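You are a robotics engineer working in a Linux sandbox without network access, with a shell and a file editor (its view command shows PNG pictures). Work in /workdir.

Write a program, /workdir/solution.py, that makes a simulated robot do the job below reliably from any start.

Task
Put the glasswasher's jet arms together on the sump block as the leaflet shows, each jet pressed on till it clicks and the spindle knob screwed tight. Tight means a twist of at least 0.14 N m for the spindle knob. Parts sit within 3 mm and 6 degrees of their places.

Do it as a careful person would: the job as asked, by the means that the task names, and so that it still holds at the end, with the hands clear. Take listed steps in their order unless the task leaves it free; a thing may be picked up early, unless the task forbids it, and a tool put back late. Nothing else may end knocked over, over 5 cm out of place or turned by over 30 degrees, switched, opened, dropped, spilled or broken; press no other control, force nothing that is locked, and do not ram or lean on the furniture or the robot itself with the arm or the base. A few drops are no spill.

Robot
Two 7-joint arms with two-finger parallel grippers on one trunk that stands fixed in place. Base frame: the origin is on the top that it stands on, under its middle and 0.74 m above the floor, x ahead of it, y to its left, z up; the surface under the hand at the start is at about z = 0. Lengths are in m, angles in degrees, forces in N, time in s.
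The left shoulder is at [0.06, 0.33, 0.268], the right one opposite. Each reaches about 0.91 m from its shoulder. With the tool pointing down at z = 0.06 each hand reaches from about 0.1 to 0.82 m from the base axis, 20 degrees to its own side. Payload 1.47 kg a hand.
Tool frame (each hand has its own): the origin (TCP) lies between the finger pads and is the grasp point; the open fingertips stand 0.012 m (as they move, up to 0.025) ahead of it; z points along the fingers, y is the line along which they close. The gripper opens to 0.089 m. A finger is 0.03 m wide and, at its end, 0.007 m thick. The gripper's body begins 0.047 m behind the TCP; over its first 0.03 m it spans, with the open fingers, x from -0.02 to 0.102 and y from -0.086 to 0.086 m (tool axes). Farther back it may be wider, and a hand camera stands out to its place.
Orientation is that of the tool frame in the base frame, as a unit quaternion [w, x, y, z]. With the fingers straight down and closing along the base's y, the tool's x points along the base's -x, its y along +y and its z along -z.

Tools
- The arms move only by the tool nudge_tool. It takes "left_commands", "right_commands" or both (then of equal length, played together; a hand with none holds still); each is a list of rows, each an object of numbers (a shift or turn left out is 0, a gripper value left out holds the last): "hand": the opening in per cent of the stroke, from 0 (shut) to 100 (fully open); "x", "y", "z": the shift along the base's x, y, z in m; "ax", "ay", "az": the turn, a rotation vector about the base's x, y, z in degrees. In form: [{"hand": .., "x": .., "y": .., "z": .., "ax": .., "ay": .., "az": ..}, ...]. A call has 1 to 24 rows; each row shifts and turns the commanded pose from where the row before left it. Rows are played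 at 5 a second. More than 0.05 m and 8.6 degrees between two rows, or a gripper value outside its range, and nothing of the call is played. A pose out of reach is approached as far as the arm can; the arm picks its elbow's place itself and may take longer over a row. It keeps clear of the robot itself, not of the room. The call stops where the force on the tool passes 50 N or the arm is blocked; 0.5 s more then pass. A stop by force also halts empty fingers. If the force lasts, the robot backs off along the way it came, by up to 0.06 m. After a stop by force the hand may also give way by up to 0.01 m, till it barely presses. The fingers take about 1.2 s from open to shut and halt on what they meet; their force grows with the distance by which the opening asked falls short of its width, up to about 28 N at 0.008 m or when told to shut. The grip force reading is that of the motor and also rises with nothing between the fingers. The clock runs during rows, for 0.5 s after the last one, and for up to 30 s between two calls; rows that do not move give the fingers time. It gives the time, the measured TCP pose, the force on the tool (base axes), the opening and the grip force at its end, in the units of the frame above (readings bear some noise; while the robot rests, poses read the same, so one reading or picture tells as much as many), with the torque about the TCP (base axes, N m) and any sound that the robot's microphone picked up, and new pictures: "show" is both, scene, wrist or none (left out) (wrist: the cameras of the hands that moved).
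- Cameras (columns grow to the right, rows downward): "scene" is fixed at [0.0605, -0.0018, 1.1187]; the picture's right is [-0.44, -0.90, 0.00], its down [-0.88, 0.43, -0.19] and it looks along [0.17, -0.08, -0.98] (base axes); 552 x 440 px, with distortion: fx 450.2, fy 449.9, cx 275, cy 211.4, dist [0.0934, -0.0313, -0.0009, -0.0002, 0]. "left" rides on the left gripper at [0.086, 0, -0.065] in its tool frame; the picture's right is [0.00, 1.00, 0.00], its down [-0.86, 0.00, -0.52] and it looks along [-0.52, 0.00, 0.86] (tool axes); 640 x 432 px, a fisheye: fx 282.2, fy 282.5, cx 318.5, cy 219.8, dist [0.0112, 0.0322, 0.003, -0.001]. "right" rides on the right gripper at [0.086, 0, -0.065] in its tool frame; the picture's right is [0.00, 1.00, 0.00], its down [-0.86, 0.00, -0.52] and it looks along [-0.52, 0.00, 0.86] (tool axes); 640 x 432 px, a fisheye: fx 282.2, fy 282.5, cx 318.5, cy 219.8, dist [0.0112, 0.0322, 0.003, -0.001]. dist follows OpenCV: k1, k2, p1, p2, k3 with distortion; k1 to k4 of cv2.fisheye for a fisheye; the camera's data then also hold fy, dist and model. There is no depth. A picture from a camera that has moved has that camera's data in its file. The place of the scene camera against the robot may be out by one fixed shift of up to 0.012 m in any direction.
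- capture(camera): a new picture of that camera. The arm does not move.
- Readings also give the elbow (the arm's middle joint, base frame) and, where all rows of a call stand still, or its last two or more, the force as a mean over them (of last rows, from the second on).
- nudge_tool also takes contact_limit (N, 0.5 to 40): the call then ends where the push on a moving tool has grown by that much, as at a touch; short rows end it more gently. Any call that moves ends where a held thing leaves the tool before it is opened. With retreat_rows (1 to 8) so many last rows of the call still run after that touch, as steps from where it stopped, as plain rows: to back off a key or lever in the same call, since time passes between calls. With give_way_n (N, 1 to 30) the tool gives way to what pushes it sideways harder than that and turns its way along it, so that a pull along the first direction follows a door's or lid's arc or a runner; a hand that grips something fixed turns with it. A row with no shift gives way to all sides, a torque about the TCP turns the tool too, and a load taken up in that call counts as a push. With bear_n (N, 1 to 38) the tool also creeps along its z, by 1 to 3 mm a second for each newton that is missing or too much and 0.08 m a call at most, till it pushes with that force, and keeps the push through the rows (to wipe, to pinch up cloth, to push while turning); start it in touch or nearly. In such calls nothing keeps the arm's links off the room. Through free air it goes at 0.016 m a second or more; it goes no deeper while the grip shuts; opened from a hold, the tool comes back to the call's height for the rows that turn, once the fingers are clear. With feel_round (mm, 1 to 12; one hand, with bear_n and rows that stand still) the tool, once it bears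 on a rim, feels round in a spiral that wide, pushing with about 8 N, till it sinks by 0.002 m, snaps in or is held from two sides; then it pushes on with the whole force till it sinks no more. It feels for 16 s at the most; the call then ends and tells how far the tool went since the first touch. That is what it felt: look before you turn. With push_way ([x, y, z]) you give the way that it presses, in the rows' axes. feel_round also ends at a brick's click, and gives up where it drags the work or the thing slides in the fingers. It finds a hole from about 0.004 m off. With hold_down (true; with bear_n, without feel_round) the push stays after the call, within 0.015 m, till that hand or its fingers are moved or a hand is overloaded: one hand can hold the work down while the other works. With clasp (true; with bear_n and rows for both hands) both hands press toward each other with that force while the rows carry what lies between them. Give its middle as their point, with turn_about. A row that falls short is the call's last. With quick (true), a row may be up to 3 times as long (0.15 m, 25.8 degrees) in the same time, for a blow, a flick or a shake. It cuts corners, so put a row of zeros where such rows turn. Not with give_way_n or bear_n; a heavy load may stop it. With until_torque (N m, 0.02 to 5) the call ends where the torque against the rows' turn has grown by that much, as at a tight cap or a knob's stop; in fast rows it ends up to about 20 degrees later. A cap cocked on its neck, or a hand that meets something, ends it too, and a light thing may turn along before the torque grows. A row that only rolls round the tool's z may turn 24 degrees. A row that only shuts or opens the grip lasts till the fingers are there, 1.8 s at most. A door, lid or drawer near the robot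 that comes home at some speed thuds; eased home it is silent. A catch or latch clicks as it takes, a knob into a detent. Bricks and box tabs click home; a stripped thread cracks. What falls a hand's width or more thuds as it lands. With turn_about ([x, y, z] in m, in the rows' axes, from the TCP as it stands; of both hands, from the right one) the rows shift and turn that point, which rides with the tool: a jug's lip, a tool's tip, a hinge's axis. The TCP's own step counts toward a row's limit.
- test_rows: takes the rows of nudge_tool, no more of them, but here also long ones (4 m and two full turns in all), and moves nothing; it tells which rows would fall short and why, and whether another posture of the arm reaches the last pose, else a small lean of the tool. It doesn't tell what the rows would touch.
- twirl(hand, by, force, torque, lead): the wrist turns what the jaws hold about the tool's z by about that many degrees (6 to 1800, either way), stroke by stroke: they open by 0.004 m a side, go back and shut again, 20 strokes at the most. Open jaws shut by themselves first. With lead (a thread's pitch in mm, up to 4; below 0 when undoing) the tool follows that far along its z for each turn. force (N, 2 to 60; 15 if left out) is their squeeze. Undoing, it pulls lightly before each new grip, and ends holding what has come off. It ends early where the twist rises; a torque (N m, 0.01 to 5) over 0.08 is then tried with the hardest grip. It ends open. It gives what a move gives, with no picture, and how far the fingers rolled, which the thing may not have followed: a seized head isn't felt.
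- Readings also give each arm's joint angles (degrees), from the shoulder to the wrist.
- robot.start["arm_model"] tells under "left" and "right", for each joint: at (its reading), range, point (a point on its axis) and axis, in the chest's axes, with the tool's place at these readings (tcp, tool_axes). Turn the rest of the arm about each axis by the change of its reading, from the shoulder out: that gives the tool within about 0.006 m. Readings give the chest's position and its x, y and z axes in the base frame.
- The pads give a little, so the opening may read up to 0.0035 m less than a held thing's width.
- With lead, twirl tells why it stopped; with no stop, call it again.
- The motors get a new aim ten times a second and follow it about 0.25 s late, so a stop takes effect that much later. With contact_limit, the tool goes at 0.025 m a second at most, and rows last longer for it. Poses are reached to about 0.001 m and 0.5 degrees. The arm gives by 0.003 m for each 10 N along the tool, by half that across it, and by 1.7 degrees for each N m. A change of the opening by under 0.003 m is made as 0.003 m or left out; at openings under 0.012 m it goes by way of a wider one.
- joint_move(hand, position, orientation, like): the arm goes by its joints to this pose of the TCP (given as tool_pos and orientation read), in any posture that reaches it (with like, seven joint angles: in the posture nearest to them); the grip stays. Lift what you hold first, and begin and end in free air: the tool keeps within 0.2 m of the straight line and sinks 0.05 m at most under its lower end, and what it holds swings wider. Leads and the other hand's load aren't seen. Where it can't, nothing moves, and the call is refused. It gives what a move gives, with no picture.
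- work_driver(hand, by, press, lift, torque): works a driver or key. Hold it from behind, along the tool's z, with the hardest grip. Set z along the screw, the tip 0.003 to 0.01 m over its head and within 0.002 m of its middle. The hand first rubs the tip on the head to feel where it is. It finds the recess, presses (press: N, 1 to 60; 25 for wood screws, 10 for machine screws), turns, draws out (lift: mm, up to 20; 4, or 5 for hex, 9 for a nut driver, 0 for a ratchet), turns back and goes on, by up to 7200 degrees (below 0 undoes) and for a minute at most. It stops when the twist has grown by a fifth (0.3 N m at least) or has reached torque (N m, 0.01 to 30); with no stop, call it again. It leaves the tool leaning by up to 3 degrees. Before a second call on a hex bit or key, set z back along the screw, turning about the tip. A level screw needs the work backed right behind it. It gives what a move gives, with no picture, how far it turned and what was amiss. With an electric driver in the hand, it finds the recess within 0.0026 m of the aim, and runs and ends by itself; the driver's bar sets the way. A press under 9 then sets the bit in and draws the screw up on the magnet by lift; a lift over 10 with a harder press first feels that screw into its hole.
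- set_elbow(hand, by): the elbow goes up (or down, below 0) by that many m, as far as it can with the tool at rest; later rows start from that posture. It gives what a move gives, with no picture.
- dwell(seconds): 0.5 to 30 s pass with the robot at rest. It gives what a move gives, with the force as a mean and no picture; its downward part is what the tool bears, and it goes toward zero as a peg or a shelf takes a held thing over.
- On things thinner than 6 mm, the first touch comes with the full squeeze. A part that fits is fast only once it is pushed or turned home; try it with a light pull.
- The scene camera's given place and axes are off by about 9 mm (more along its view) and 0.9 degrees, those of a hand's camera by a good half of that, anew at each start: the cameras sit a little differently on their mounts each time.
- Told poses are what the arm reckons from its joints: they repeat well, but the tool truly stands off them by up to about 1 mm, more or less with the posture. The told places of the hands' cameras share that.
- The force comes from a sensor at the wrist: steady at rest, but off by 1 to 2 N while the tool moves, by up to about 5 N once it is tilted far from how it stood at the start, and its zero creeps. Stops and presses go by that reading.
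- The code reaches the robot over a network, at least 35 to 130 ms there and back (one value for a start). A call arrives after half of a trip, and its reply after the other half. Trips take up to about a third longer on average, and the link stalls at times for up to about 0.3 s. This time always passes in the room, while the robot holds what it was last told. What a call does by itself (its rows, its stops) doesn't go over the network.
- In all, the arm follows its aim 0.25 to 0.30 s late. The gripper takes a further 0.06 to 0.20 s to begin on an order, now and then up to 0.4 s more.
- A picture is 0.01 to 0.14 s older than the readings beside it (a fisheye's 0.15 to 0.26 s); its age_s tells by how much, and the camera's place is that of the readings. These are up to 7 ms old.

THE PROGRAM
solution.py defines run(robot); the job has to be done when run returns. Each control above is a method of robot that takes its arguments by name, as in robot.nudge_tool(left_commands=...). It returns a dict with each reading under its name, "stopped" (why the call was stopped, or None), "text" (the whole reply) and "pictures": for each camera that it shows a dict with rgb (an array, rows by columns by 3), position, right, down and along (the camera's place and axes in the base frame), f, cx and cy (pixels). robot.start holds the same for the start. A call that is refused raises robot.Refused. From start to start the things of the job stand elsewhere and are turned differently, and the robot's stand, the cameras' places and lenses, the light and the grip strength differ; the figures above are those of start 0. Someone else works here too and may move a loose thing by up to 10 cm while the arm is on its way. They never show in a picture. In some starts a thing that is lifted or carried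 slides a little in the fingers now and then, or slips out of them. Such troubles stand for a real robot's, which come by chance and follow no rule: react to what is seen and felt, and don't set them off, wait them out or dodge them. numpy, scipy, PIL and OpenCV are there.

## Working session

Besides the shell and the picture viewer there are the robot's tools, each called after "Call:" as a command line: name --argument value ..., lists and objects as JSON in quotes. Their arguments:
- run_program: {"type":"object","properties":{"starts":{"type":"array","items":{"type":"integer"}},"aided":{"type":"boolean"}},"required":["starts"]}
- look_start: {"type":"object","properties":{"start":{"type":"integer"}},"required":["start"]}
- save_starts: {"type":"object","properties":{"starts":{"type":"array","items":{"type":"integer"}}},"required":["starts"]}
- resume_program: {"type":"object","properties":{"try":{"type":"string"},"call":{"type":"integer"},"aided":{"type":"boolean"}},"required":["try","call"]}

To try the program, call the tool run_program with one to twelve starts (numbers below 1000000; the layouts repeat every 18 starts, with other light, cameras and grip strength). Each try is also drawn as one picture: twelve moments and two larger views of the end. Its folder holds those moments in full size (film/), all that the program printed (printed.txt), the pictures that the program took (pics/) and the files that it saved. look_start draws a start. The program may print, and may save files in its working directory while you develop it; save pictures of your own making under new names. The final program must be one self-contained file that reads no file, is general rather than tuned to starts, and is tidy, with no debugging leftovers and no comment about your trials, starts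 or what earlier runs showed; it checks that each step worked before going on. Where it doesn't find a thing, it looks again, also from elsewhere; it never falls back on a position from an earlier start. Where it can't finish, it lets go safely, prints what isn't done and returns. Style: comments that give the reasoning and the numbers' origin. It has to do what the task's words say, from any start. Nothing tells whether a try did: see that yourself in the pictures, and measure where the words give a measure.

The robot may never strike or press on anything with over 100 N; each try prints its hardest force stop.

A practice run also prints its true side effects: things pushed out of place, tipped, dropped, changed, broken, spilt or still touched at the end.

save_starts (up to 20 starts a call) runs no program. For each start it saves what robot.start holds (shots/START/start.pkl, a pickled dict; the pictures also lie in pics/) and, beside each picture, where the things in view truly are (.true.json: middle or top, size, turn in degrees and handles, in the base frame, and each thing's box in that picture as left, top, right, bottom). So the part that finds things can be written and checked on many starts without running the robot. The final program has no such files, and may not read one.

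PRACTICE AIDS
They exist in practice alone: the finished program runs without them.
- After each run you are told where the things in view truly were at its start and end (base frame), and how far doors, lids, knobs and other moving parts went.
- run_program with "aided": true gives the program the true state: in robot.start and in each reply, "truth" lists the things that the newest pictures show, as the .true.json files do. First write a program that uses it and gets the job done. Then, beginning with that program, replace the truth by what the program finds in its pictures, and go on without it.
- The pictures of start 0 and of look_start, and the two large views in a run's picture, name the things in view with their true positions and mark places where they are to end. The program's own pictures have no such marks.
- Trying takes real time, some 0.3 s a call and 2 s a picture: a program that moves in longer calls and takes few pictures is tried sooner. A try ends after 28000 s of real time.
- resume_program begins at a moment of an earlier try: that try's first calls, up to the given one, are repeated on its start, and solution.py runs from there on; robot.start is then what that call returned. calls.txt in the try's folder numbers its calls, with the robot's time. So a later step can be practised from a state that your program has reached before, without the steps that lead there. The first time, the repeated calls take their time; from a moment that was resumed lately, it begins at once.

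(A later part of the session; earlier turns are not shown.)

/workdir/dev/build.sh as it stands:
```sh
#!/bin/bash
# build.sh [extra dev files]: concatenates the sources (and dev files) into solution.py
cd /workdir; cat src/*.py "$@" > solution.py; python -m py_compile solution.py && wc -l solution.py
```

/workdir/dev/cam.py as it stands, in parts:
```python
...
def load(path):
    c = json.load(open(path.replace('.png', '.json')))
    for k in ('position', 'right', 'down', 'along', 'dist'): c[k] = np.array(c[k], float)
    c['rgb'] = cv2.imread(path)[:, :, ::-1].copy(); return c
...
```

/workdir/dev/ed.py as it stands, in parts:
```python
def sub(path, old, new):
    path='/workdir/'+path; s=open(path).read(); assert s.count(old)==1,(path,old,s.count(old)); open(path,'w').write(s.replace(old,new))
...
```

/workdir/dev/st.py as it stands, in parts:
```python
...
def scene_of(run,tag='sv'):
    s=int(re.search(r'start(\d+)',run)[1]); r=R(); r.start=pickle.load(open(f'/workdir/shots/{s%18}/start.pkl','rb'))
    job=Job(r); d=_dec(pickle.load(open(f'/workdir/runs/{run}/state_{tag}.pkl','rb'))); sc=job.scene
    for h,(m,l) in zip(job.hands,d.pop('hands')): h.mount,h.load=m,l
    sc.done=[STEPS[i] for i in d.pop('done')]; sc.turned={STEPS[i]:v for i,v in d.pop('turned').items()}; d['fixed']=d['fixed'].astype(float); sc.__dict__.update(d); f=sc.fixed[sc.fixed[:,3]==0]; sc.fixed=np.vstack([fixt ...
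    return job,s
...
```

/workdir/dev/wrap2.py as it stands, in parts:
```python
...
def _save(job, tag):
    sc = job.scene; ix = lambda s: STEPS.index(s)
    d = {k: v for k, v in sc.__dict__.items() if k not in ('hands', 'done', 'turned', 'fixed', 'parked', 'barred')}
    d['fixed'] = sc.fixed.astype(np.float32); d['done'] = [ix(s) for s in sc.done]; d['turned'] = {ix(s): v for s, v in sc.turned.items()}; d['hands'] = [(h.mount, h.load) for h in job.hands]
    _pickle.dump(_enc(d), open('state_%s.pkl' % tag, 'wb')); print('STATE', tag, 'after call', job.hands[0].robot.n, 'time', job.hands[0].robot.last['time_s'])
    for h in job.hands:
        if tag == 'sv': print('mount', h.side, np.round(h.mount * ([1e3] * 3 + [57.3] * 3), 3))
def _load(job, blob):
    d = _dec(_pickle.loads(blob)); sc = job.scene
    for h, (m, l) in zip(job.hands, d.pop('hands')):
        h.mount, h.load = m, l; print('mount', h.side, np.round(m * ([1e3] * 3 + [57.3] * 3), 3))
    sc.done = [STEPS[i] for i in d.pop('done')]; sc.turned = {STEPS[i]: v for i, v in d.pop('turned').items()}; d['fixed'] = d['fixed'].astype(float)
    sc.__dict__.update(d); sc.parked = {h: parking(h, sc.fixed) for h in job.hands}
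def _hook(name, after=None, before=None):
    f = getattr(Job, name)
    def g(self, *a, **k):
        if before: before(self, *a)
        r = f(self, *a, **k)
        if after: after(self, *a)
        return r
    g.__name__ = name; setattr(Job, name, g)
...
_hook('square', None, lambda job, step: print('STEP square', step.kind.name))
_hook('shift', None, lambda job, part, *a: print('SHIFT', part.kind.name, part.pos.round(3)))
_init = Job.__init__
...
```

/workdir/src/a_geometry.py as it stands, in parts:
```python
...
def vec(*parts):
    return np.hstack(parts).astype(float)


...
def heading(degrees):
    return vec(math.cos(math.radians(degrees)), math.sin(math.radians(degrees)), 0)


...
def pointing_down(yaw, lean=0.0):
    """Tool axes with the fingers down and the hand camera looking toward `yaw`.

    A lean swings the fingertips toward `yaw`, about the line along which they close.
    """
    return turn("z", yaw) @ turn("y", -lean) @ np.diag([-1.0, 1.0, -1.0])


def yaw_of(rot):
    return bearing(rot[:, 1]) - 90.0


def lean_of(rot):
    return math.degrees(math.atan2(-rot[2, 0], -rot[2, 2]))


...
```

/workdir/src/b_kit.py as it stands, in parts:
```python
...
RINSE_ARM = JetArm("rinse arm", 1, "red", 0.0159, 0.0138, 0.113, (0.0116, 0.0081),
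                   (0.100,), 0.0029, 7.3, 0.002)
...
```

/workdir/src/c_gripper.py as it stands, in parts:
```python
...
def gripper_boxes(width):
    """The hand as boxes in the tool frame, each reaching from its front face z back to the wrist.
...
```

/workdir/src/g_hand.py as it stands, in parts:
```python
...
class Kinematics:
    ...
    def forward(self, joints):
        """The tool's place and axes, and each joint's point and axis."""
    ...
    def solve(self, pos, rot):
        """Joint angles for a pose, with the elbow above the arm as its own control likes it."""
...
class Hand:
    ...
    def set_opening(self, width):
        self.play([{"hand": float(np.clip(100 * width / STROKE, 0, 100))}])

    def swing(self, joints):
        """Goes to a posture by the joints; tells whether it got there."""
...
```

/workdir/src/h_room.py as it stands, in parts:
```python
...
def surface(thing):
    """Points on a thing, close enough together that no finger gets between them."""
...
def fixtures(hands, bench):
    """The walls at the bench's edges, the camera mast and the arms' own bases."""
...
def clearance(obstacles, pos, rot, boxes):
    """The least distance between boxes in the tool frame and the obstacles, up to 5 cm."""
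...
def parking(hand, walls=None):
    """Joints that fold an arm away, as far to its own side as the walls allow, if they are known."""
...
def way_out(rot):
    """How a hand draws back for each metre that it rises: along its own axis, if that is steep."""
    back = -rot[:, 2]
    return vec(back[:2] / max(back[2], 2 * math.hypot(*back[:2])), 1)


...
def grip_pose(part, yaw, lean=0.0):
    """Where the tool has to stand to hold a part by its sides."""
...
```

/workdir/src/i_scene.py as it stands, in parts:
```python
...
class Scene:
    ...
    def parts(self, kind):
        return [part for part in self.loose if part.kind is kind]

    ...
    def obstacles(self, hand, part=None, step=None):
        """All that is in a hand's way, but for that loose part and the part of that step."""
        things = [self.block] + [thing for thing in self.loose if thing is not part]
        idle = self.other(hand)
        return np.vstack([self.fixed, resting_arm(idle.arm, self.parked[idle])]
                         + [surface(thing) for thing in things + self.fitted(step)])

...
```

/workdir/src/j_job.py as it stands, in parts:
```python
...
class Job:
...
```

```bash
cd /workdir && sed -n 241,470p src/j_job.py
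```

```text
    def put_in_well(self, hand, step):
        scene = self.scene
        self.check_block(self.check_load(hand, hand.look()))
        self.bring(hand, step, vec(scene.seat(step).pos[:2], step.entry + 0.02))
        block, worth = self.measure_block(self.check_load(hand, hand.look()))
        if worth > 0.25:
            scene.block = block
        self.bring(hand, step, vec(scene.seat(step).pos[:2], step.entry + 0.005))
        self.sink(hand, step.level)

    def centre_on_spindle(self, hand, step):
        scene, is_arm = self.scene, isinstance(step.kind, JetArm)
        over, yaw = vec(scene.block.pos[:2], step.entry + 0.02), hand.held().yaw
        # The load would hide the spindle, so it is first held ahead of it or, if long, beside it.
        offsets = [(0.02, 0, 0)] * (not is_arm) + [(0.02, 0.035, 0), (0.02, -0.035, 0), (0, 0, 0)]
        for offset in offsets:
            pose = tool_pose(hand.load, over + turn("z", yaw) @ offset, yaw)
            if clearance(scene.obstacles(hand), *pose, gripper_boxes(hand.width)) > 0.005 and hand.reaches(pose):
                hand.move(*pose)
                break
        view = self.check_load(hand, hand.look())
        block, worth = self.measure_block(view, spindle_edges, 0.004)
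        if worth < 0.35:
            raise Trouble("the spindle is not where it was")
        scene.block = block
        if is_arm:
            yaw += wrap(scene.seat(step).yaw - yaw, 180)
        self.bring(hand, step, vec(block.pos[:2], step.entry + 0.005), yaw)

    def slip_on_spindle(self, hand, step):
        self.centre_on_spindle(hand, step)
        self.sink(hand, step.release)
        # The part has half a millimetre of play, so it tells the spindle's place better than a look.
        self.scene.block.pos = hand.held().pos * (1, 1, 0)

    def screw_on(self, hand, step):
        self.centre_on_spindle(hand, step)
        hand.lower(0.015, 4)
        over_foot = hand.pos[2] - hand.held().pos[2]
        # The job asks for 0.14 N m, and the wrist's reading is good to about 0.04. The thread is
        # M8, with 1.25 mm a turn, and takes about six turns.
        for _ in range(6):
            if hand.twirl(torque=0.24, lead=1.25):
                break
        else:
            raise Trouble("the knob does not get tight")
        print("knob foot", hand.pos[2] - over_foot)

    def find_nipple(self, hand, step):
        """Looks at the nipple from close by; gives the place where the jet's foot belongs."""
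        scene = self.scene
        # Held over its neighbours and a little ahead, the jet hides nothing of the nipple.
        self.bring(hand, step, scene.seat(step).pos + 0.024 * UP + 0.012 * heading(yaw_of(hand.rot)))
        view = self.check_load(hand, hand.look())
        arm = find_crescent(view, self.measure_arm(step.arm, view, 3), step.x)
        near, worth = fit_thing([view.past(view.screens + scene.fitted(step.arm) + [scene.spindle()])], arm,
                                (0.0005, 0.001, 0, 0, 0, 0), axes=arm.rot,
                                edges=lambda thing, view: nipple_edges(thing, step.x, view))
        return (near if worth > 0.35 else arm).carry(vec(step.x, 0, arm.kind.height))

    def press_on(self, hand, step):
        """Puts a jet over its nipple and presses as hard as the grip bears."""
        view = self.check_load(hand, hand.look())
        self.check_block(view)
        self.measure_arm(step.arm, view, 15)
        # Across the arm a picture is exact; along it, it may miss by as much as the socket allows.
        for along in (0, 0.0015, -0.0015):
            foot = self.find_nipple(hand, step) + along * self.scene.seat(step).rot[:, 0]
            self.bring(hand, step, foot + 0.020 * UP)
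            self.bring(hand, step, foot + 0.009 * UP)
            depth = hand.held().pos[2] - step.release
            # At about 24 N the jet would slide between the pads.
            snapped, sunk = hand.press_home(depth + 0.002, 16)
            if snapped:
                self.scene.clicked.append(step)
            # Over the nipple it ends within 2 mm of its seat; on top of it, 5 mm or more.
            if snapped or abs(depth - sunk) < 0.003:
                return
            hand.move(vec(hand.aim[0][:2], hand.aim[0][2] + sunk + 0.011))
        raise Trouble(f"the {step.kind.name} does not go over its nipple")

    def tamp(self, step):
        """Presses a jet that sits on its nipple home with the shut fingertips."""
        scene = self.scene
        way = self.go_over(scene.ways_to_tamp(step))
        if not way:
            raise Trouble(f"no hand reaches the {step.kind.name}")
        hand, planned = way.hand, scene.seat(step)
        hand.set_opening(way.opening)
        self.measure_arm(step.arm, hand.look(), 15)
        over = way.pos + (step.level - step.release + 0.008) * UP
        for _ in range(3):
            hand.move(over + 0.02 * UP + scene.seat(step).pos - planned.pos, way.rot)
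            jet, worth = fit_thing([hand.look()], scene.seat(step), (0.002, 0.002, 0.001, 0, 0, 0),
                                   ((0, 0.004, 0.001), (1, 0.004, 0.001)))
            if worth < 0.35:
                scene.done.remove(step)
                raise Trouble(f"the {step.kind.name} has come off its nipple")
            hand.set_opening(0)
            hand.move(over + (jet.pos - planned.pos) * (1, 1, 0))
            # Clicks take up to about 30 N, and at 45 N the robot counts its arm as blocked.
            if hand.press_home(step.level - step.release + 0.010, 38)[0]:
                scene.clicked.append(step)
                return self.rise(hand)
            hand.move(hand.aim[0] + 0.025 * UP)
            hand.set_opening(way.opening)
        raise Trouble(f"the {step.kind.name} does not click")

    def clear_ahead(self, step):
        """Before an arm goes on, moves the parts that it would hang over."""
        for part in self.scene.in_the_way(step) if isinstance(step.kind, JetArm) else ():
            holds = self.scene.holds_for([later for later in STEPS if later.kind is part.kind][-1])
            if holds:
                self.follow(self.scene.plans_to_shift(part), holds)

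    def place(self, step):
        scene = self.scene
        self.clear_ahead(step)
        hand = self.fetch(step)
        way = self.go_over(scene.ways_to_seat(step, hand, hand.load))
        if not way:
            scene.barred.add((step, hand, hand.lean))
            raise Trouble(f"the {step.kind.name} cannot be brought to its seat")
        if step.arm:
            self.press_on(hand, step)
        elif step.kind in WELLS:
            self.put_in_well(hand, step)
        elif step.kind is KNOB:
            self.screw_on(hand, step)
        else:
            self.slip_on_spindle(hand, step)
        if hand.load:
            self.let_go(hand)
        scene.done.append(step)
        hand.move(hand.aim[0] + 0.06 * way_out(hand.rot))
        if not step.arm:
            self.check_seated(step, hand.look())
        self.rise(hand)

    def fit(self, step):
        if step not in self.scene.done:
            self.place(step)
        if step.arm and step not in self.scene.clicked:
            self.tamp(step)

    def check_seated(self, step, view):
        seat = self.scene.seat(step)
        part, worth = fit_thing([view.past(self.scene.fitted(step))], seat, (0.0005, 0.0005, 0.002, 0, 0, 0))

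    def square(self, step):
        """Turns a mounted arm back to its place by closing the fingers loosely round one end."""
        scene = self.scene
        for _ in range(4):
            way = self.go_over(scene.ways_to_straddle(step))
            if not way:
                raise Trouble(f"no hand reaches the {step.kind.name}")
            hand = way.hand
            hand.set_opening(way.opening)
            # Measured in one picture, the block and the arm share the camera's errors.
            view = hand.look()
            self.check_block(view)
            block, _ = self.measure_block(view)
            off = wrap(self.measure_arm(step, view, 15).yaw - block.yaw - step.yaw, 180)
            print("off", off)
            # The outermost jets are 3 mm off their places once the arm is 1.4 degrees off its own.
            if abs(off) < 0.7:
                return
            hand.move(way.back(0.04), way.rot)
            arm = self.measure_arm(step, hand.look(), 3)
            arm.rot = turn("z", -off) @ arm.rot
            along, aside, _ = arm.local(way.pos)
            pos = way.pos - aside * arm.rot[:, 1]
            hand.move(pos + 0.035 * UP)
            if hand.try_move(pos, contact_limit=4):
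                # The arm is widest at the fingers' inner edges; 1 mm of play keeps them from squeezing.
                hand.set_opening(step.kind.width_at(abs(along) - 0.016) + 0.001)
                hand.set_opening(way.opening)
                scene.turned[step] -= off
            self.rise(hand)
        raise Trouble(f"the {step.kind.name} does not stay in its place")

    # -- the whole

    def free_hands(self):
        for hand in self.hands:
            self.rise(hand)
            if hand.load:
                self.set_down(hand, hand.lean, [(hand, 0)])

    def insist(self, action, step):
        """Tries a step again after trouble, each time with empty hands and a fresh look round."""
        for attempt in range(ATTEMPTS):
            try:
                if attempt or not self.scene.block:
                    self.free_hands()
                    self.survey()
                action(step)
                return True
            except (Trouble, self.robot.Refused) as trouble:
                print(f"Trouble: {trouble}.")
        return False

    def retire(self):
        """Leaves both hands empty and folded away."""
        try:
            self.free_hands()
        except Trouble as trouble:
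            print(f"Trouble: {trouble}.")
        for hand in self.hands if self.scene.block else ():
            self.swing(hand, self.scene.parked[hand], self.scene.obstacles(hand))

    def carry_out(self):
        tasks = [(self.fit, step) for step in STEPS if step not in self.scene.done] + [(self.square, WASH), (self.square, RINSE)]
        while tasks and self.insist(*tasks[0]):
            del tasks[0]
        self.retire()
        left = ", ".join(f"{action.__name__} the {step.kind.name}" for action, step in tasks)
        print(f"Not done: {left}." if tasks else "The jet arms are put together.")


def run(robot):
    Job(robot).carry_out()
```

```bash
cd /workdir && cat dev/st.py dev/lib.py dev/t_dry.py dev/ed.py dev/blob.py; ls dev runs | head -120
```

```text
exec(open('/workdir/dev/lib.py').read())
src=open('/workdir/dev/wrap.py').read(); import pickle as _pickle
exec(src[src.index('def _enc'):src.index('def save_state')])
class R: pass
def scene_of(run,tag='sv'):
    s=int(re.search(r'start(\d+)',run)[1]); r=R(); r.start=pickle.load(open(f'/workdir/shots/{s%18}/start.pkl','rb'))
    job=Job(r); d=_dec(pickle.load(open(f'/workdir/runs/{run}/state_{tag}.pkl','rb'))); sc=job.scene
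    for h,(m,l) in zip(job.hands,d.pop('hands')): h.mount,h.load=m,l
    sc.done=[STEPS[i] for i in d.pop('done')]; sc.turned={STEPS[i]:v for i,v in d.pop('turned').items()}; d['fixed']=d['fixed'].astype(float); sc.__dict__.update(d); f=sc.fixed[sc.fixed[:,3]==0]; sc.fixed=np.vstack([fixtures(job.hands,(f[:,0].max(),f[:,1].min(),f[:,1].max())),surface(sc.leaflet)]); sc.parked={h:parking(h,sc.fixed) for h in job.hands}
    return job,s
np.set_printoptions(suppress=True,linewidth=200)
import glob,pickle,time,json,sys
for f in sorted(glob.glob('/workdir/src/*.py')): exec(compile(open(f).read(),f,'exec'))
def mk(r,h,mount=np.zeros(6)):
    q=r[h+'_orientation']; return View(r['pictures'][h],np.array(r[h+'_tool_pos']),Rotation.from_quat([*q[1:],q[0]]).as_matrix(),r[h+'_width'],mount)
def survey_views(run,verbose=False):
    out=[]
    for h in ('left','right'):
        vs=[mk(pickle.load(open(f,'rb')),h) for f in sorted(glob.glob(f'{run}/snap*_{h}_sv.pkl'))]
        m,q=calibrate(vs)
        if verbose: print(run,h,np.round(m*([1e3]*3+[57.3]*3),2),round(q,2))
        for v in vs: v.set_mount(m)
        out+=vs
    return out
def truth(start):
    seen={}
    for c in ['scene','left','right']:
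        for th in json.load(open(f'/workdir/shots/{start%18}/pics/000_{c}.true.json'))['things']: seen[(th['name'],tuple(th['centre']))]=th
    return list(seen.values())
def save(name,im): cv2.imwrite(f'/workdir/view/{name}.png',np.clip(im,0,255).astype(np.uint8)[...,::-1] if im.ndim==3 else np.clip(im,0,255).astype(np.uint8))
import re
def mounts(run):
    out={}
    for l in open(run+'/log.txt'):
        m=re.match(r'mount (\w+) \[(.*)\]',l)
        if m: out[m[1]]=np.array(m[2].split(),float)/([1e3]*3+[57.3]*3)
    return out
def snap(run,n,mrun=None):
    f=glob.glob(f'{run}/snap_{n:03d}_*.pkl')[0]; h='left' if 'left' in f.split('/')[-1] else 'right'
    r=pickle.load(open(f,'rb')); v=mk(r,h,mounts(mrun or run)[h]); v.truth=r.get('truth'); v.raw=r['pictures'][h]['rgb']; return v
def crop(v,at,size=90,zoom=4,things=(),gain=1.5,edges=None):
    u,w=v.project(np.array(at,float)).astype(int); pad=cv2.copyMakeBorder(v.raw,300,300,300,300,cv2.BORDER_CONSTANT)
    sx,sy=(size,size) if np.isscalar(size) else size
    im=pad[w+300-sy:w+300+sy,u+300-sx:u+300+sx].astype(np.float32)
    im=(255*np.clip(im*gain/255,0,1)**0.8).astype(np.uint8); im=cv2.resize(im,None,fx=zoom,fy=zoom,interpolation=cv2.INTER_CUBIC)
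    for t in things:
        e=t.carry((edges or edges_of)(t,v))[:,0]; e=e[v.sees(e)]
        for p in v.project(e): cv2.circle(im,(int(((p[0]-u+sx+0.5)*zoom-0.5)*4),int(((p[1]-w+sy+0.5)*zoom-0.5)*4)),4,(255,0,255),-1,cv2.LINE_AA,2)
    return im
exec(open('/workdir/dev/st.py').read())
# dry run of the planner: the hands are teleported
def teleport(job,out):
    sc=job.scene
    for h in job.hands:
        def swing(j,h=h):
            h.joints=j; h.pos,h.rot=h.arm.forward(j)[:2]; h.aim=h.pos,h.rot; h.n+=1; return True
        h.n=0; h.swing=swing; h.reaches=lambda *a:True
    def pick(part,w):
        h=w.hand; h.width=2*part.kind.radius; yaw=yaw_of(w.rot)
        if not part.fallen: part.rot=turn('z',yaw)
        h.load=part.seen_from(w.pos,w.rot); sc.loose.remove(part)
        h.lean=l=round(lean_of(w.rot)); out.append('%s%s%s%s'%(part.kind.name[:2],h.side[0].upper(),l or '','t' if w.opening-h.width<0.01 else '')); return True
    def set_down(h,lean,holds):
        w=job.go_over(sc.ways_to_set_down(h,lean,holds))
        if not w: raise Trouble('no place')
        p=settled(Thing(h.load.kind,w.pos+w.rot@h.load.pos,w.rot@h.load.rot)); sc.loose.append(p); h.load=None; out.append('>(%.2f,%.2f,l%d,t%d)'%(*p.pos[:2],lean,p.tilt))
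    job.pick,job.set_down=pick,set_down
def dry(run):
    job,s=scene_of(run); sc=job.scene; out=[]; t0=time.time(); teleport(job,out)
    for st in STEPS:
        try:
            job.clear_ahead(st)
            h=job.fetch(st); w=job.go_over(sc.ways_to_seat(st,h,h.load))
            if not w: raise Trouble('noseat')
            if st.arm:
                a=round(abs(wrap(yaw_of(w.rot)-sc.seat(st).yaw,180)))
                if a: out[-1]+='@%d'%a
            top=h.pos[2]
            if top<0.28: out[-1]+='^%.2f'%top
        except Trouble as e: out.append('!!%d:%s'%(STEPS.index(st),e))
        for h in job.hands: h.load=None
        sc.done.append(st)
        if st.arm:
            w=next(sc.ways_to_tamp(st),None); l=round(lean_of(sc.tilt(st).T@w.rot)) if w else 99
            if l: out[-1]+='[T%d]'%l
    print(s%18,' '.join(out),'| swings',[h.n for h in job.hands],'t=%.0f'%(time.time()-t0),flush=True)
if sys.argv[0].endswith('t_dry.py'):
    for run in sys.argv[1:]: dry(run.split('/')[-1])
def sub(path, old, new):
    path='/workdir/'+path; s=open(path).read(); assert s.count(old)==1,(path,old,s.count(old)); open(path,'w').write(s.replace(old,new))
def between(path,a,b,new):
    path='/workdir/'+path; s=open(path).read(); i=s.index(a); j=s.index(b,i); open(path,'w').write(s[:i]+new+s[j:])
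A,B,C,D,E,F,G,H,I,J=['src/'+n+'.py' for n in 'a_geometry b_kit c_gripper d_view e_shapes f_find g_hand h_room i_scene j_job'.split()]
# blob.py RUN TAG: writes dev/_blob.py with that state and the arm model; prints the call to resume from
import sys,pickle,re
run,tag=sys.argv[1:3]; s=int(re.search(r'start(\d+)',run)[1])
st=pickle.load(open(f'/workdir/shots/{s%18}/start.pkl','rb'))
open('/workdir/dev/_blob.py','w').write('BLOB = %r\nARM_MODEL = %r\n'%(open(f'/workdir/runs/{run}/state_{tag}.pkl','rb').read(),st['arm_model']))
log=open(f'/workdir/runs/{run}/log.txt').read(); t=float(re.search(r'STATE %s after call \d+ time ([\d.]+)'%tag,log)[1])
calls=[c.split() for c in open(f'/workdir/runs/{run}/calls.txt').read().strip().split('\n')]
print('resume at',[c for c in calls if abs(float(c[1])-t)<0.35])
dev:
_blob.py
_stop.py
ba.pkl
ba.py
base.py
blob.py
build.sh
cam.py
e1.py
e2.py
e3.py
e4.py
ed.py
fing.py
kin.py
lg.sh
lib.py
loads.py
met.py
met2.py
met3.py
mounts.pkl
presses.py
replay.py
seg.sh
slides.py
st.py
t.py
t_black.py
t_black2.py
t_dry.py
t_nip.py
t_plan.py
t_survey.py
t_sv.py
tr.sh
wrap.py
wrap2.py
x1.py
x2.py
x3.py
x4.py
x5.py
x6.py

runs:
002_start10
003_start0
004_start0
005_start0
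005_start11
005_start2
005_start5
006_start19
006_start21
006_start22
006_start28
006_start31
006_start34
007_start0
008_start0
009_start0
010_start0
011_start0
012_start0
013_start36
013_start37
013_start38
013_start39
013_start40
013_start41
013_start42
013_start43
013_start44
014_start45
014_start46
014_start47
014_start48
014_start49
014_start50
014_start51
014_start52
014_start53
015_start36
015_start49
016_start36
017_start36
018_start54
018_start55
018_start56
018_start57
018_start58
018_start59
018_start60
018_start61
018_start62
018_start63
018_start64
018_start65
019_start0
020_start57
021_start57
```

```bash
cd /workdir && grep -v "^  #" runs/014_start53/log.txt | cut -c1-220 | head -40; cat runs/014_start53/printed.txt | head; cat dev/tr.sh dev/seg.sh; cat dev/replay.py
```

```text
CAL [-2.   -4.43  2.22 -0.09 -0.12 -0.15] 0.97
CAL [-1.94  0.47 -0.61  0.55 -0.31  0.1 ] 0.95
SURVEY block [ 326 -267] -90; leaflet [ 510 -288] 0; wash arm [414 250] 85; rinse arm [137 170] 33; blue jet [433  67]; blue jet [476   9]; overflow pipe [ 321 -618]; spindle knob [ 434 -394]; blue jet [319 -83]; slip ri
STATE sv after call 38
mount left [-2.001 -4.425  2.223 -0.094 -0.117 -0.147]
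mount right [-1.938  0.472 -0.615  0.554 -0.307  0.103]
cpu 11
#!/bin/bash
# tr.sh PREFIX : troubles of each run, with the step they came in
cd /workdir/runs; for r in $1*; do echo "== $r $(tail -1 $r/log.txt)"; awk '/^STEP/{s=$2} /^  #/{n=$1} /^Trouble/{sub(/^Trouble: /,""); printf "  [%s %s] %s\n", s, n, $0} /^(Not done|Traceback)/{print "  " substr($0,1,70)}' $r/log.txt; done
#!/bin/bash
# seg.sh RUN A B : compact log between call numbers
awk -v a=$2 -v b=$3 '/^  #/{n=substr($1,2)+0} n>=a && n<=b' /workdir/runs/$1/log.txt | grep -v "rows': '1 '}" | grep -v ' capture ' | sed "s/nudge //; s/{'rows': //; s/'contact_limit'/cl/; s/'rows': //; s/'position': //; s/, / /g; s/'//g; s/}//g; s/ T\[[^]]*\]//; s/ t[0-9]* / /; s/  */ /g" | cut -c1-${W:-170}
# rebuilds the inputs of logged fits of an (old style) run
exec(open('/workdir/dev/st.py').read())
KINDS={k.name:k for k in ROUND_KINDS+(WASH_ARM,RINSE_ARM)}
def fits(run):
    n=0;step=None;out=[]
    for l in open(f'/workdir/runs/{run}/log.txt'):
        if l.startswith('  #'): n=int(l[3:].split()[0])
        if l.startswith('STEP'): step=l.split()[1]
        m=re.match(r'FIT (\w+) (.*?) d\[(.*?)\] r\[(.*?)\] at \[(.*?)\] yaw (\S+) worth ([\d.]+)',l)
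        if m: out.append(dict(who=m[1],kind=KINDS.get(m[2],m[2]),d=np.array(m[3].split(),float)/1e3,r=np.array(m[4].split(),float),at=np.array(m[5].split(),float)/1e3,yaw=float(m[6]),worth=float(m[7]),n=n,step=step))
    return out
def true_block(run):
    for f in sorted(glob.glob(f'/workdir/runs/{run}/snap_*.pkl'))[:40]:
        for t in pickle.load(open(f,'rb'))['truth'] or []:
            if t['name']=='sump block': return standing('block',(*t['centre'][:2],0),-90)
    job,_=scene_of(run); b=job.scene.block.pos
    return standing('block',(round((b[0]-0.025)/0.05)*0.05+0.025,round((b[1]+0.0175)/0.05)*0.05-0.0175,0),-90)
```

View /workdir/shots/17/pics/000_scene.png

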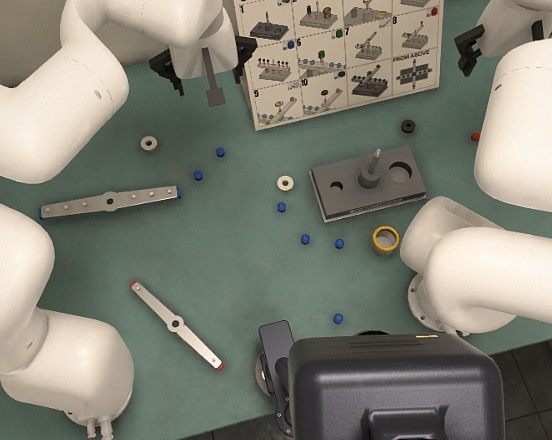

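```bash
cd /workdir && cat > dev/t.py <<'E'
exec(open('/workdir/dev/st.py').read())
job,s=scene_of('014_start53'); sc=job.scene; L,Rr=job.hands
f=sc.fixed[sc.fixed[:,3]==0]; print(f[:,0].max(),f[:,1].min(),f[:,1].max())
print(np.degrees(sc.parked[L]).round(), L.arm.forward(sc.parked[L])[2].round(3))
part=sc.parts(RINSE_ARM)[0]
for lean in (0,8,-8,15,-15,22):
  for t in (0,180):
    pos,rot=grip_pose(part,part.yaw+t,lean); boxes=gripper_boxes(2*(part.kind.radius+0.003))
    ob=sc.obstacles(Rr,part)
    out=[]
    for rise in np.arange(0,0.3,0.03):
        p=pos+rise*way_out(rot)
        out.append((round(1000*clearance(ob[ob[:,3]==0.13],p,rot,boxes)),round(1000*clearance(ob[ob[:,3]!=0.13],p,rot,boxes))))
    j=Rr.arm.solve(pos,rot)
    print(lean,t,None if j is None else np.degrees(j).round(),out)
E
python dev/t.py; grep -h "REFUSED\|fall short" runs/018*/log.txt | sed 's/.*REFUSED//; s/.*test_rows//' | cut -c1-260 | sort | uniq -c | sort -rn | head -20
```

```text
0.746999979019165 -0.8640000224113464 0.5370000004768372
[-10. -41.   0. 135.  -0.  86.  -0.] [[ 0.06   0.33   0.268]
 [ 0.06   0.33   0.268]
 [-0.13   0.296  0.489]
 [-0.091  0.303  0.524]
 [ 0.251  0.363  0.577]
 [ 0.251  0.363  0.577]
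 [ 0.326  0.377  0.48 ]]
0 0 [  81.   25.   -0.  120.    0.   35. -132.] [(-26, 38), (-26, 38), (-26, 38), (-26, 38), (-26, 38), (-26, 38), (-26, 38), (-26, 38), (-21, 39), (-14, 48)]
0 180 [ 81.  25.  -0. 120.   0.  35.  48.] [(-26, 38), (-26, 38), (-26, 38), (-26, 38), (-26, 38), (-26, 38), (-26, 38), (-26, 38), (-21, 39), (-14, 48)]
8 0 [  82.   23.    0.  125.  -13.   27. -119.] [(-18, 28), (-18, 28), (-18, 28), (-18, 28), (-18, 28), (-18, 28), (-18, 28), (-17, 28), (-12, 28), (-11, 28)]
8 180 [ 80.  28.  -0. 114.   8.  44.  40.] [(-27, 37), (-27, 37), (-27, 37), (-27, 37), (-27, 37), (-27, 37), (-27, 37), (-27, 37), (-20, 39), (-8, 42)]
-8 0 [  80.   28.   -0.  114.    8.   44. -140.] [(-27, 37), (-27, 37), (-27, 37), (-27, 37), (-27, 37), (-27, 37), (-27, 37), (-27, 37), (-20, 39), (-8, 49)]
-8 180 [ 82.  23.   0. 125. -13.  27.  61.] [(-18, 39), (-18, 39), (-18, 40), (-18, 41), (-18, 42), (-18, 44), (-18, 45), (-17, 47), (-12, 50), (-11, 50)]
15 0 [  83.   22.   -0.  128.  -30.   23. -104.] [(-4, 12), (-4, 12), (-4, 12), (-4, 12), (-4, 12), (-4, 12), (-4, 12), (-1, 12), (-1, 12), (4, 12)]
15 180 [ 78.  31.  -0. 108.  13.  53.  35.] [(-23, -3), (-23, -3), (-23, -3), (-23, -3), (-23, -3), (-23, -3), (-23, -3), (-22, -3), (-13, -3), (3, -3)]
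-15 0 [  78.   31.   -1.  108.   13.   53. -145.] [(-23, 35), (-23, 35), (-23, 35), (-23, 35), (-23, 35), (-23, 35), (-23, 35), (-22, 35), (-13, 35), (3, 35)]
-15 180 [ 83.  22.  -0. 128. -30.  23.  76.] [(-4, 12), (-4, 12), (-4, 12), (-4, 12), (-4, 12), (-4, 12), (-4, 12), (-1, 12), (-1, 12), (4, 12)]
22 0 [ 84.  21.  -0. 129. -49.  22. -85.] [(10, -24), (10, -24), (10, -24), (10, -24), (10, -24), (13, -24), (14, -24), (18, -24), (20, -24), (23, -24)]
22 180 [ 76.  35.  -1. 102.  17.  61.  31.] [(-13, -23), (-13, -23), (-13, -23), (-13, -23), (-13, -23), (-13, -23), (-13, -23), (-8, -23), (5, -23), (23, -23)]
    253  it found no way there; nothing moved
      6  right {'rows': '2 x-157.3 y+57.3 z-257.8'}: right hand would fall short: row 2 (row 2: the arm would meet the robot's body; short by 0.032 m and 0.0 degrees; no clear posture reaches the last pose from here)
      6  right {'rows': '2 x-145 y+83.7 z-257.8'}: right hand would fall short: row 2 (row 2: the arm would meet the robot's body; short by 0.047 m and 0.0 degrees; no clear posture reaches the last pose from here)
      6  right {'rows': '1 x-65.3 y+23.8 z-259.3'}: right hand would fall short: row 1 (row 1: the arm would meet the other arm; short by 0.189 m and 0.0 degrees; no clear posture reaches the last pose from here)
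      5  right {'rows': '1 x-60.2 y+34.8 z-259.3'}: right hand would fall short: row 1 (row 1: the arm would meet the other arm; short by 0.194 m and 0.0 degrees; no clear posture reaches the last pose from here; it does with the tool turned by [-4.0, 14.0, 3.0] degre
      4  left {'rows': '1 x-50.7 y-0.1 z-189.2'}: left hand would fall short: row 1 (row 1: the arm would meet the other arm; short by 0.196 m and 0.0 degrees; no clear posture reaches the last pose from here; it does with the tool turned by [-10.0, 11.0, 3.0] degrees
      3  right {'rows': '1 x-60.2 y+34.8 z-259.3'}: right hand would fall short: row 1 (row 1: the arm would meet the other arm; short by 0.193 m and 0.0 degrees; no clear posture reaches the last pose from here; it does with the tool turned by [-4.0, 14.0, 3.0] degre
      3  right {'rows': '1 x-53.2 y+44.7 z-259.3'}: right hand would fall short: row 1 (row 1: the arm would meet the other arm; short by 0.201 m and 0.0 degrees; no clear posture reaches the last pose from here; it does with the tool turned by [-1.0, 15.0, 3.0] degre
      3  left {'rows': '1 x-86.9 y-15.4 z-218.3'}: left hand would fall short: row 1 (row 1: the arm would meet the other arm; short by 0.169 m and 0.0 degrees; no clear posture reaches the last pose from here)
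      3  left {'rows': '1 x-68.4 y-12.2 z-259.2'}: left hand would fall short: row 1 (row 1: the arm would meet the other arm; short by 0.259 m and 0.0 degrees; no clear posture reaches the last pose from here; it does with the tool turned by [-24.0, 17.0, 5.0] degree
      3  left {'rows': '1 x-128.8 y-47 z-257.9'}: left hand would fall short: row 1 (row 1: the arm would meet the other arm; short by 0.035 m and 0.0 degrees; no clear posture reaches the last pose from here)
      3  left {'rows': '1 x-118.8 y-68.6 z-257.9'}: left hand would fall short: row 1 (row 1: the arm would meet the other arm; short by 0.146 m and 0.0 degrees; no clear posture reaches the last pose from here)
      3  left {'rows': '1 x-105 y-88.2 z-257.9'}: left hand would fall short: row 1 (row 1: the arm would meet the other arm; short by 0.16 m and 0.0 degrees; no clear posture reaches the last pose from here)
      2  right {'rows': '2 x-164.8 y+29.2 z-257.8'}: right hand would fall short: row 2 (row 2: the arm would meet the robot's body; short by 0.038 m and 0.0 degrees; no clear posture reaches the last pose from here)
      2  right {'rows': '2 x-145 y+83.7 z-257.8'}: right hand would fall short: row 2 (row 2: the arm would meet the robot's body; short by 0.058 m and 0.0 degrees; no clear posture reaches the last pose from here)
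      2  right {'rows': '1 z-262.7'}: right hand would fall short: row 1 (row 1: the arm would meet the other arm; short by 0.233 m and 0.0 degrees; another posture of the arm reaches the last pose)
      2  right {'rows': '1 y+104.4 z-258.4'}: right hand would fall short: row 1 (row 1: the arm would meet the other arm; short by 0.255 m and 0.0 degrees; no clear posture reaches the last pose from here)
      2  right {'rows': '1 y+0.2 z-262.7'}: right hand would fall short: row 1 (row 1: the arm would meet the other arm; short by 0.257 m and 0.0 degrees; another posture of the arm reaches the last pose)
      2  right {'rows': '1 y+0.1 z-262.7'}: right hand would fall short: row 1 (row 1: the arm would meet the other arm; short by 0.227 m and 0.0 degrees; no clear posture reaches the last pose from here; it does with the tool turned by [0.0, 15.0, 0.0] degrees about 
      2  right {'rows': '1 x-98.1 y+35.7 z-258.4'}: right hand would fall short: row 1 (row 1: the arm would meet the other arm; short by 0.144 m and 0.0 degrees; no clear posture reaches the last pose from here)
```

```bash
cd /workdir && python - <<'E'
exec(open('/workdir/dev/ed.py').read())
W='dev/wrap2.py'
sub(W,"if k not in ('hands', 'done', 'turned', 'fixed', 'parked', 'barred')}","if k not in ('hands', 'done', 'turned', 'fixed', 'parked', 'barred', 'clicked')}")
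sub(W,"sc.__dict__.update(d); sc.parked = {h: parking(h, sc.fixed) for h in job.hands}","sc.__dict__.update(d); f = sc.fixed[sc.fixed[:, 3] == 0]; sc.fixed = np.vstack([fixtures(job.hands, (f[:, 0].max(), f[:, 1].min(), f[:, 1].max())), surface(sc.leaflet)]); sc.parked = {h: parking(h, sc.fixed) for h in job.hands}; sc.clicked = [s for s in sc.done if s.arm]")
sub(W,"_hook('shift', None, lambda job, part, *a: print('SHIFT', part.kind.name, part.pos.round(3)))","_hook('set_down', lambda job, hand, *a: print('LEFT AT', job.scene.loose[-1].pos.round(3), round(job.scene.loose[-1].tilt)), lambda job, hand, lean, *a: print('SETDOWN', hand.load.kind.name, lean))\n_hook('tamp', None, lambda job, step: print('TAMP'))\n_hook('pick', None, lambda job, part, way: print('PICK', part.kind.name, way.hand.side, part.pos.round(3), 'tilt %.0f yaw %.0f lean %.0f' % (part.tilt, yaw_of(way.rot), lean_of(way.rot))))")
E
cat > dev/x7.py <<'E'


def run(robot):
    import re
    job = Job(robot); L, R = job.hands
    L.swing(job.scene.parked[L])
    sh = L.arm.shoulder
    for yaw in (213, 123, 168, 258, 303):
        j = R.arm.solve(vec(0.30, 0.03, 0.29), pointing_down(yaw))
        if j is None or not R.swing(j): print('no', yaw); continue
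        for z in (0.0, 0.10, 0.25):
            out = []
            for b in (-65, -45, -20):
                a = vec((sh + 0.33 * heading(b))[:2], z); e = vec((sh + 0.08 * heading(b))[:2], z)
                rows = R.rows((a, R.aim[1]), (e, R.aim[1]), step=0.5)
                t = robot.test_rows(right_commands=rows)['text']
                m = re.search(r'row (\d): ([^;]*); short by ([\d.]+)', t)
                out.append((b, m and (m[1], m[2][-14:], round(0.08 + float(m[3]), 3))))
            print(yaw, z, out)
E
dev/build.sh dev/x7.py
```

```text
1927 solution.py
```

Call:
run_program --starts '[17]'

```text
start 17: the program ran to its end; ended at 19 s after 51 calls; force stops 0; side effects: none; picture: runs/022_start17/film.png
truly, at the start (base frame, m): filter middle [0.19, -0.256, 0.025], turned 136.0 degrees; overflow pipe middle [0.32, -0.619, 0.026], turned 30.0 degrees; slip ring middle [0.533, 0.153, 0.005], turned -112.0 degrees; slip ring middle [0.37, -0.104, 0.005], turned -153.0 degrees; wash arm middle [0.413, 0.251, 0.014], turned 85.0 degrees; spacer middle [0.173, -0.422, 0.011], turned -118.0 degrees; rinse arm middle [0.137, 0.172, 0.011], turned -147.0 degrees; blue jet middle [0.475, 0.011, 0.009], turned -105.0 degrees; blue jet middle [0.24, -0.111, 0.009], turned 89.0 degrees; blue jet middle [0.433, 0.068, 0.009], turned 33.0 degrees; blue jet middle [0.319, -0.083, 0.009], turned -75.0 degrees; blue jet middle [0.214, -0.175, 0.009], turned -145.0 degrees; blue jet middle [0.071, -0.128, 0.009], turned 72.0 degrees; red jet middle [0.374, -0.525, 0.009], turned 162.0 degrees; red jet middle [0.268, -0.58, 0.009], turned -109.0 degrees; spindle knob middle [0.433, -0.395, 0.008], turned 61.0 degrees
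truly, at the end (base frame, m): filter middle [0.19, -0.256, 0.025], turned 136.0 degrees; overflow pipe middle [0.32, -0.619, 0.026], turned 30.0 degrees; slip ring middle [0.533, 0.153, 0.005], turned -112.0 degrees; slip ring middle [0.37, -0.104, 0.005], turned -153.0 degrees; wash arm middle [0.413, 0.251, 0.014], turned 85.0 degrees; spacer middle [0.173, -0.422, 0.011], turned -118.0 degrees; rinse arm middle [0.137, 0.172, 0.011], turned -147.0 degrees; blue jet middle [0.475, 0.011, 0.009], turned -105.0 degrees; blue jet middle [0.24, -0.111, 0.009], turned 89.0 degrees; blue jet middle [0.433, 0.068, 0.009], turned 33.0 degrees; blue jet middle [0.319, -0.083, 0.009], turned -75.0 degrees; blue jet middle [0.214, -0.175, 0.009], turned -145.0 degrees; blue jet middle [0.071, -0.128, 0.009], turned 72.0 degrees; red jet middle [0.374, -0.525, 0.009], turned 162.0 degrees; red jet middle [0.268, -0.58, 0.009], turned -109.0 degrees; spindle knob middle [0.433, -0.395, 0.008], turned 61.0 degrees
213 0.0 [(-65, ('2', ' the other arm', 0.17)), (-45, ('2', "e robot's body", 0.166)), (-20, ('2', ' the other arm', 0.142))]
213 0.1 [(-65, ('2', ' the other arm', 0.187)), (-45, ('2', ' the other arm', 0.153)), (-20, ('2', "e robot's body", 0.133))]
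213 0.25 [(-65, ('2', ' the other arm', 0.205)), (-45, ('2', ' the other arm', 0.158)), (-20, ('2', ' the other arm', 0.117))]
123 0.0 [(-65, ('2', ' the other arm', 0.17)), (-45, ('2', ' the other arm', 0.148)), (-20, ('2', ' the other arm', 0.138))]
123 0.1 [(-65, ('2', ' the other arm', 0.171)), (-45, ('2', ' the other arm', 0.148)), (-20, ('2', ' the other arm', 0.121))]
123 0.25 [(-65, ('2', ' the other arm', 0.166)), (-45, ('2', ' the other arm', 0.15)), (-20, ('2', ' the other arm', 0.133))]
168 0.0 [(-65, ('2', ' the other arm', 0.17)), (-45, ('2', ' the other arm', 0.148)), (-20, ('2', ' the other arm', 0.141))]
168 0.1 [(-65, ('2', ' the other arm', 0.172)), (-45, ('2', ' the other arm', 0.148)), (-20, ('2', ' the other arm', 0.125))]
168 0.25 [(-65, ('2', ' the other arm', 0.169)), (-45, ('2', ' the other arm', 0.124)), (-20, ('2', ' the other arm', 0.1))]
258 0.0 [(-65, ('2', ' the other arm', 0.17)), (-45, ('2', ' the other arm', 0.148)), (-20, ('2', "e robot's body", 0.169))]
258 0.1 [(-65, ('2', ' the other arm', 0.174)), (-45, ('2', ' the other arm', 0.165)), (-20, ('2', "e robot's body", 0.157))]
258 0.25 [(-65, ('2', ' the other arm', 0.187)), (-45, ('2', ' the other arm', 0.179)), (-20, ('2', ' the other arm', 0.15))]
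303 0.0 [(-65, ('2', "e robot's body", 0.182)), (-45, ('2', "e robot's body", 0.189)), (-20, ('2', "e robot's body", 0.157))]
303 0.1 [(-65, ('2', ' the other arm', 0.172)), (-45, ('2', ' the other arm', 0.172)), (-20, ('2', "e robot's body", 0.139))]
303 0.25 [(-65, ('2', ' the other arm', 0.219)), (-45, ('2', ' the other arm', 0.15)), (-20, ('2', ' the other arm', 0.133))]
```

```bash
cd /workdir && cat > dev/x7.py <<'E'


def run(robot):
    import re, pickle
    job = Job(robot); out = []
    for idle, act, sg in ((job.hands[0], job.hands[1], 1), (job.hands[1], job.hands[0], -1)):
        sh = idle.arm.shoulder
        act.swing(job.scene.parked[act])
        for sw in (10, 55):
            pj = idle.arm.solve(vec(sh[:2], 0.33) + 0.27 * heading(sg * sw), pointing_down(sg * sw + 180))
            if sg > 0 and sw > 10: continue
            idle.swing(pj)
            for yaw, op in ((213, 0.089), (213, 0.03), (123, 0.03), (168, 0.03), (290, 0.03)):
                j = act.arm.solve(vec(0.30, -0.02 * sg, 0.29), pointing_down(sg * yaw))
                if j is None or not act.swing(j): print('no', yaw); continue
                act.set_opening(op)
                for z in (0.0, 0.08, 0.16, 0.25):
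                    for b in (-85, -65, -45, -25, 0):
                        a = vec((sh + 0.33 * heading(sg * min(b, -40)))[:2], z); a2 = vec((sh + 0.27 * heading(sg * b))[:2], z); e = vec((sh + 0.06 * heading(sg * b))[:2], z)
                        rows = act.rows((a, act.aim[1]), (a2, act.aim[1]), (e, act.aim[1]), step=0.6)
                        t = robot.test_rows(**{act.side + '_commands': rows})['text']
                        m = re.search(r'row (\d): ([^;]*); short by ([\d.]+)', t)
                        out.append((act.side, sw, idle.joints, yaw, op, z, b, act.aim[1], e, heading(sg * b), m and (int(m[1]), m[2], float(m[3]))))
            act.swing(job.scene.parked[act])
        idle.swing(job.scene.parked[idle])
    pickle.dump(out, open('probe.pkl', 'wb'))
E
dev/build.sh dev/x7.py
```

```text
1934 solution.py
```

Call:
run_program --starts '[17]' --aided true

```text
start 17: the program ran to its end; ended at 93 s after 340 calls; force stops 0; side effects: none; picture: runs/023_start17/film.png
truly, at the start (base frame, m): filter middle [0.19, -0.256, 0.025], turned 136.0 degrees; overflow pipe middle [0.32, -0.619, 0.026], turned 30.0 degrees; slip ring middle [0.533, 0.153, 0.005], turned -112.0 degrees; slip ring middle [0.37, -0.104, 0.005], turned -153.0 degrees; wash arm middle [0.413, 0.251, 0.014], turned 85.0 degrees; spacer middle [0.173, -0.422, 0.011], turned -118.0 degrees; rinse arm middle [0.137, 0.172, 0.011], turned -147.0 degrees; blue jet middle [0.475, 0.011, 0.009], turned -105.0 degrees; blue jet middle [0.24, -0.111, 0.009], turned 89.0 degrees; blue jet middle [0.433, 0.068, 0.009], turned 33.0 degrees; blue jet middle [0.319, -0.083, 0.009], turned -75.0 degrees; blue jet middle [0.214, -0.175, 0.009], turned -145.0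 degrees; blue jet middle [0.071, -0.128, 0.009], turned 72.0 degrees; red jet middle [0.374, -0.525, 0.009], turned 162.0 degrees; red jet middle [0.268, -0.58, 0.009], turned -109.0 degrees; spindle knob middle [0.433, -0.395, 0.008], turned 61.0 degrees
truly, at the end (base frame, m): filter middle [0.19, -0.256, 0.025], turned 136.0 degrees; overflow pipe middle [0.32, -0.619, 0.026], turned 30.0 degrees; slip ring middle [0.533, 0.153, 0.005], turned -112.0 degrees; slip ring middle [0.37, -0.104, 0.005], turned -153.0 degrees; wash arm middle [0.413, 0.251, 0.014], turned 85.0 degrees; spacer middle [0.173, -0.422, 0.011], turned -118.0 degrees; rinse arm middle [0.137, 0.172, 0.011], turned -147.0 degrees; blue jet middle [0.475, 0.011, 0.009], turned -105.0 degrees; blue jet middle [0.24, -0.111, 0.009], turned 89.0 degrees; blue jet middle [0.433, 0.068, 0.009], turned 33.0 degrees; blue jet middle [0.319, -0.083, 0.009], turned -75.0 degrees; blue jet middle [0.214, -0.175, 0.009], turned -145.0 degrees; blue jet middle [0.071, -0.128, 0.009], turned 72.0 degrees; red jet middle [0.374, -0.525, 0.009], turned 162.0 degrees; red jet middle [0.268, -0.58, 0.009], turned -109.0 degrees; spindle knob middle [0.433, -0.395, 0.008], turned 61.0 degrees
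```

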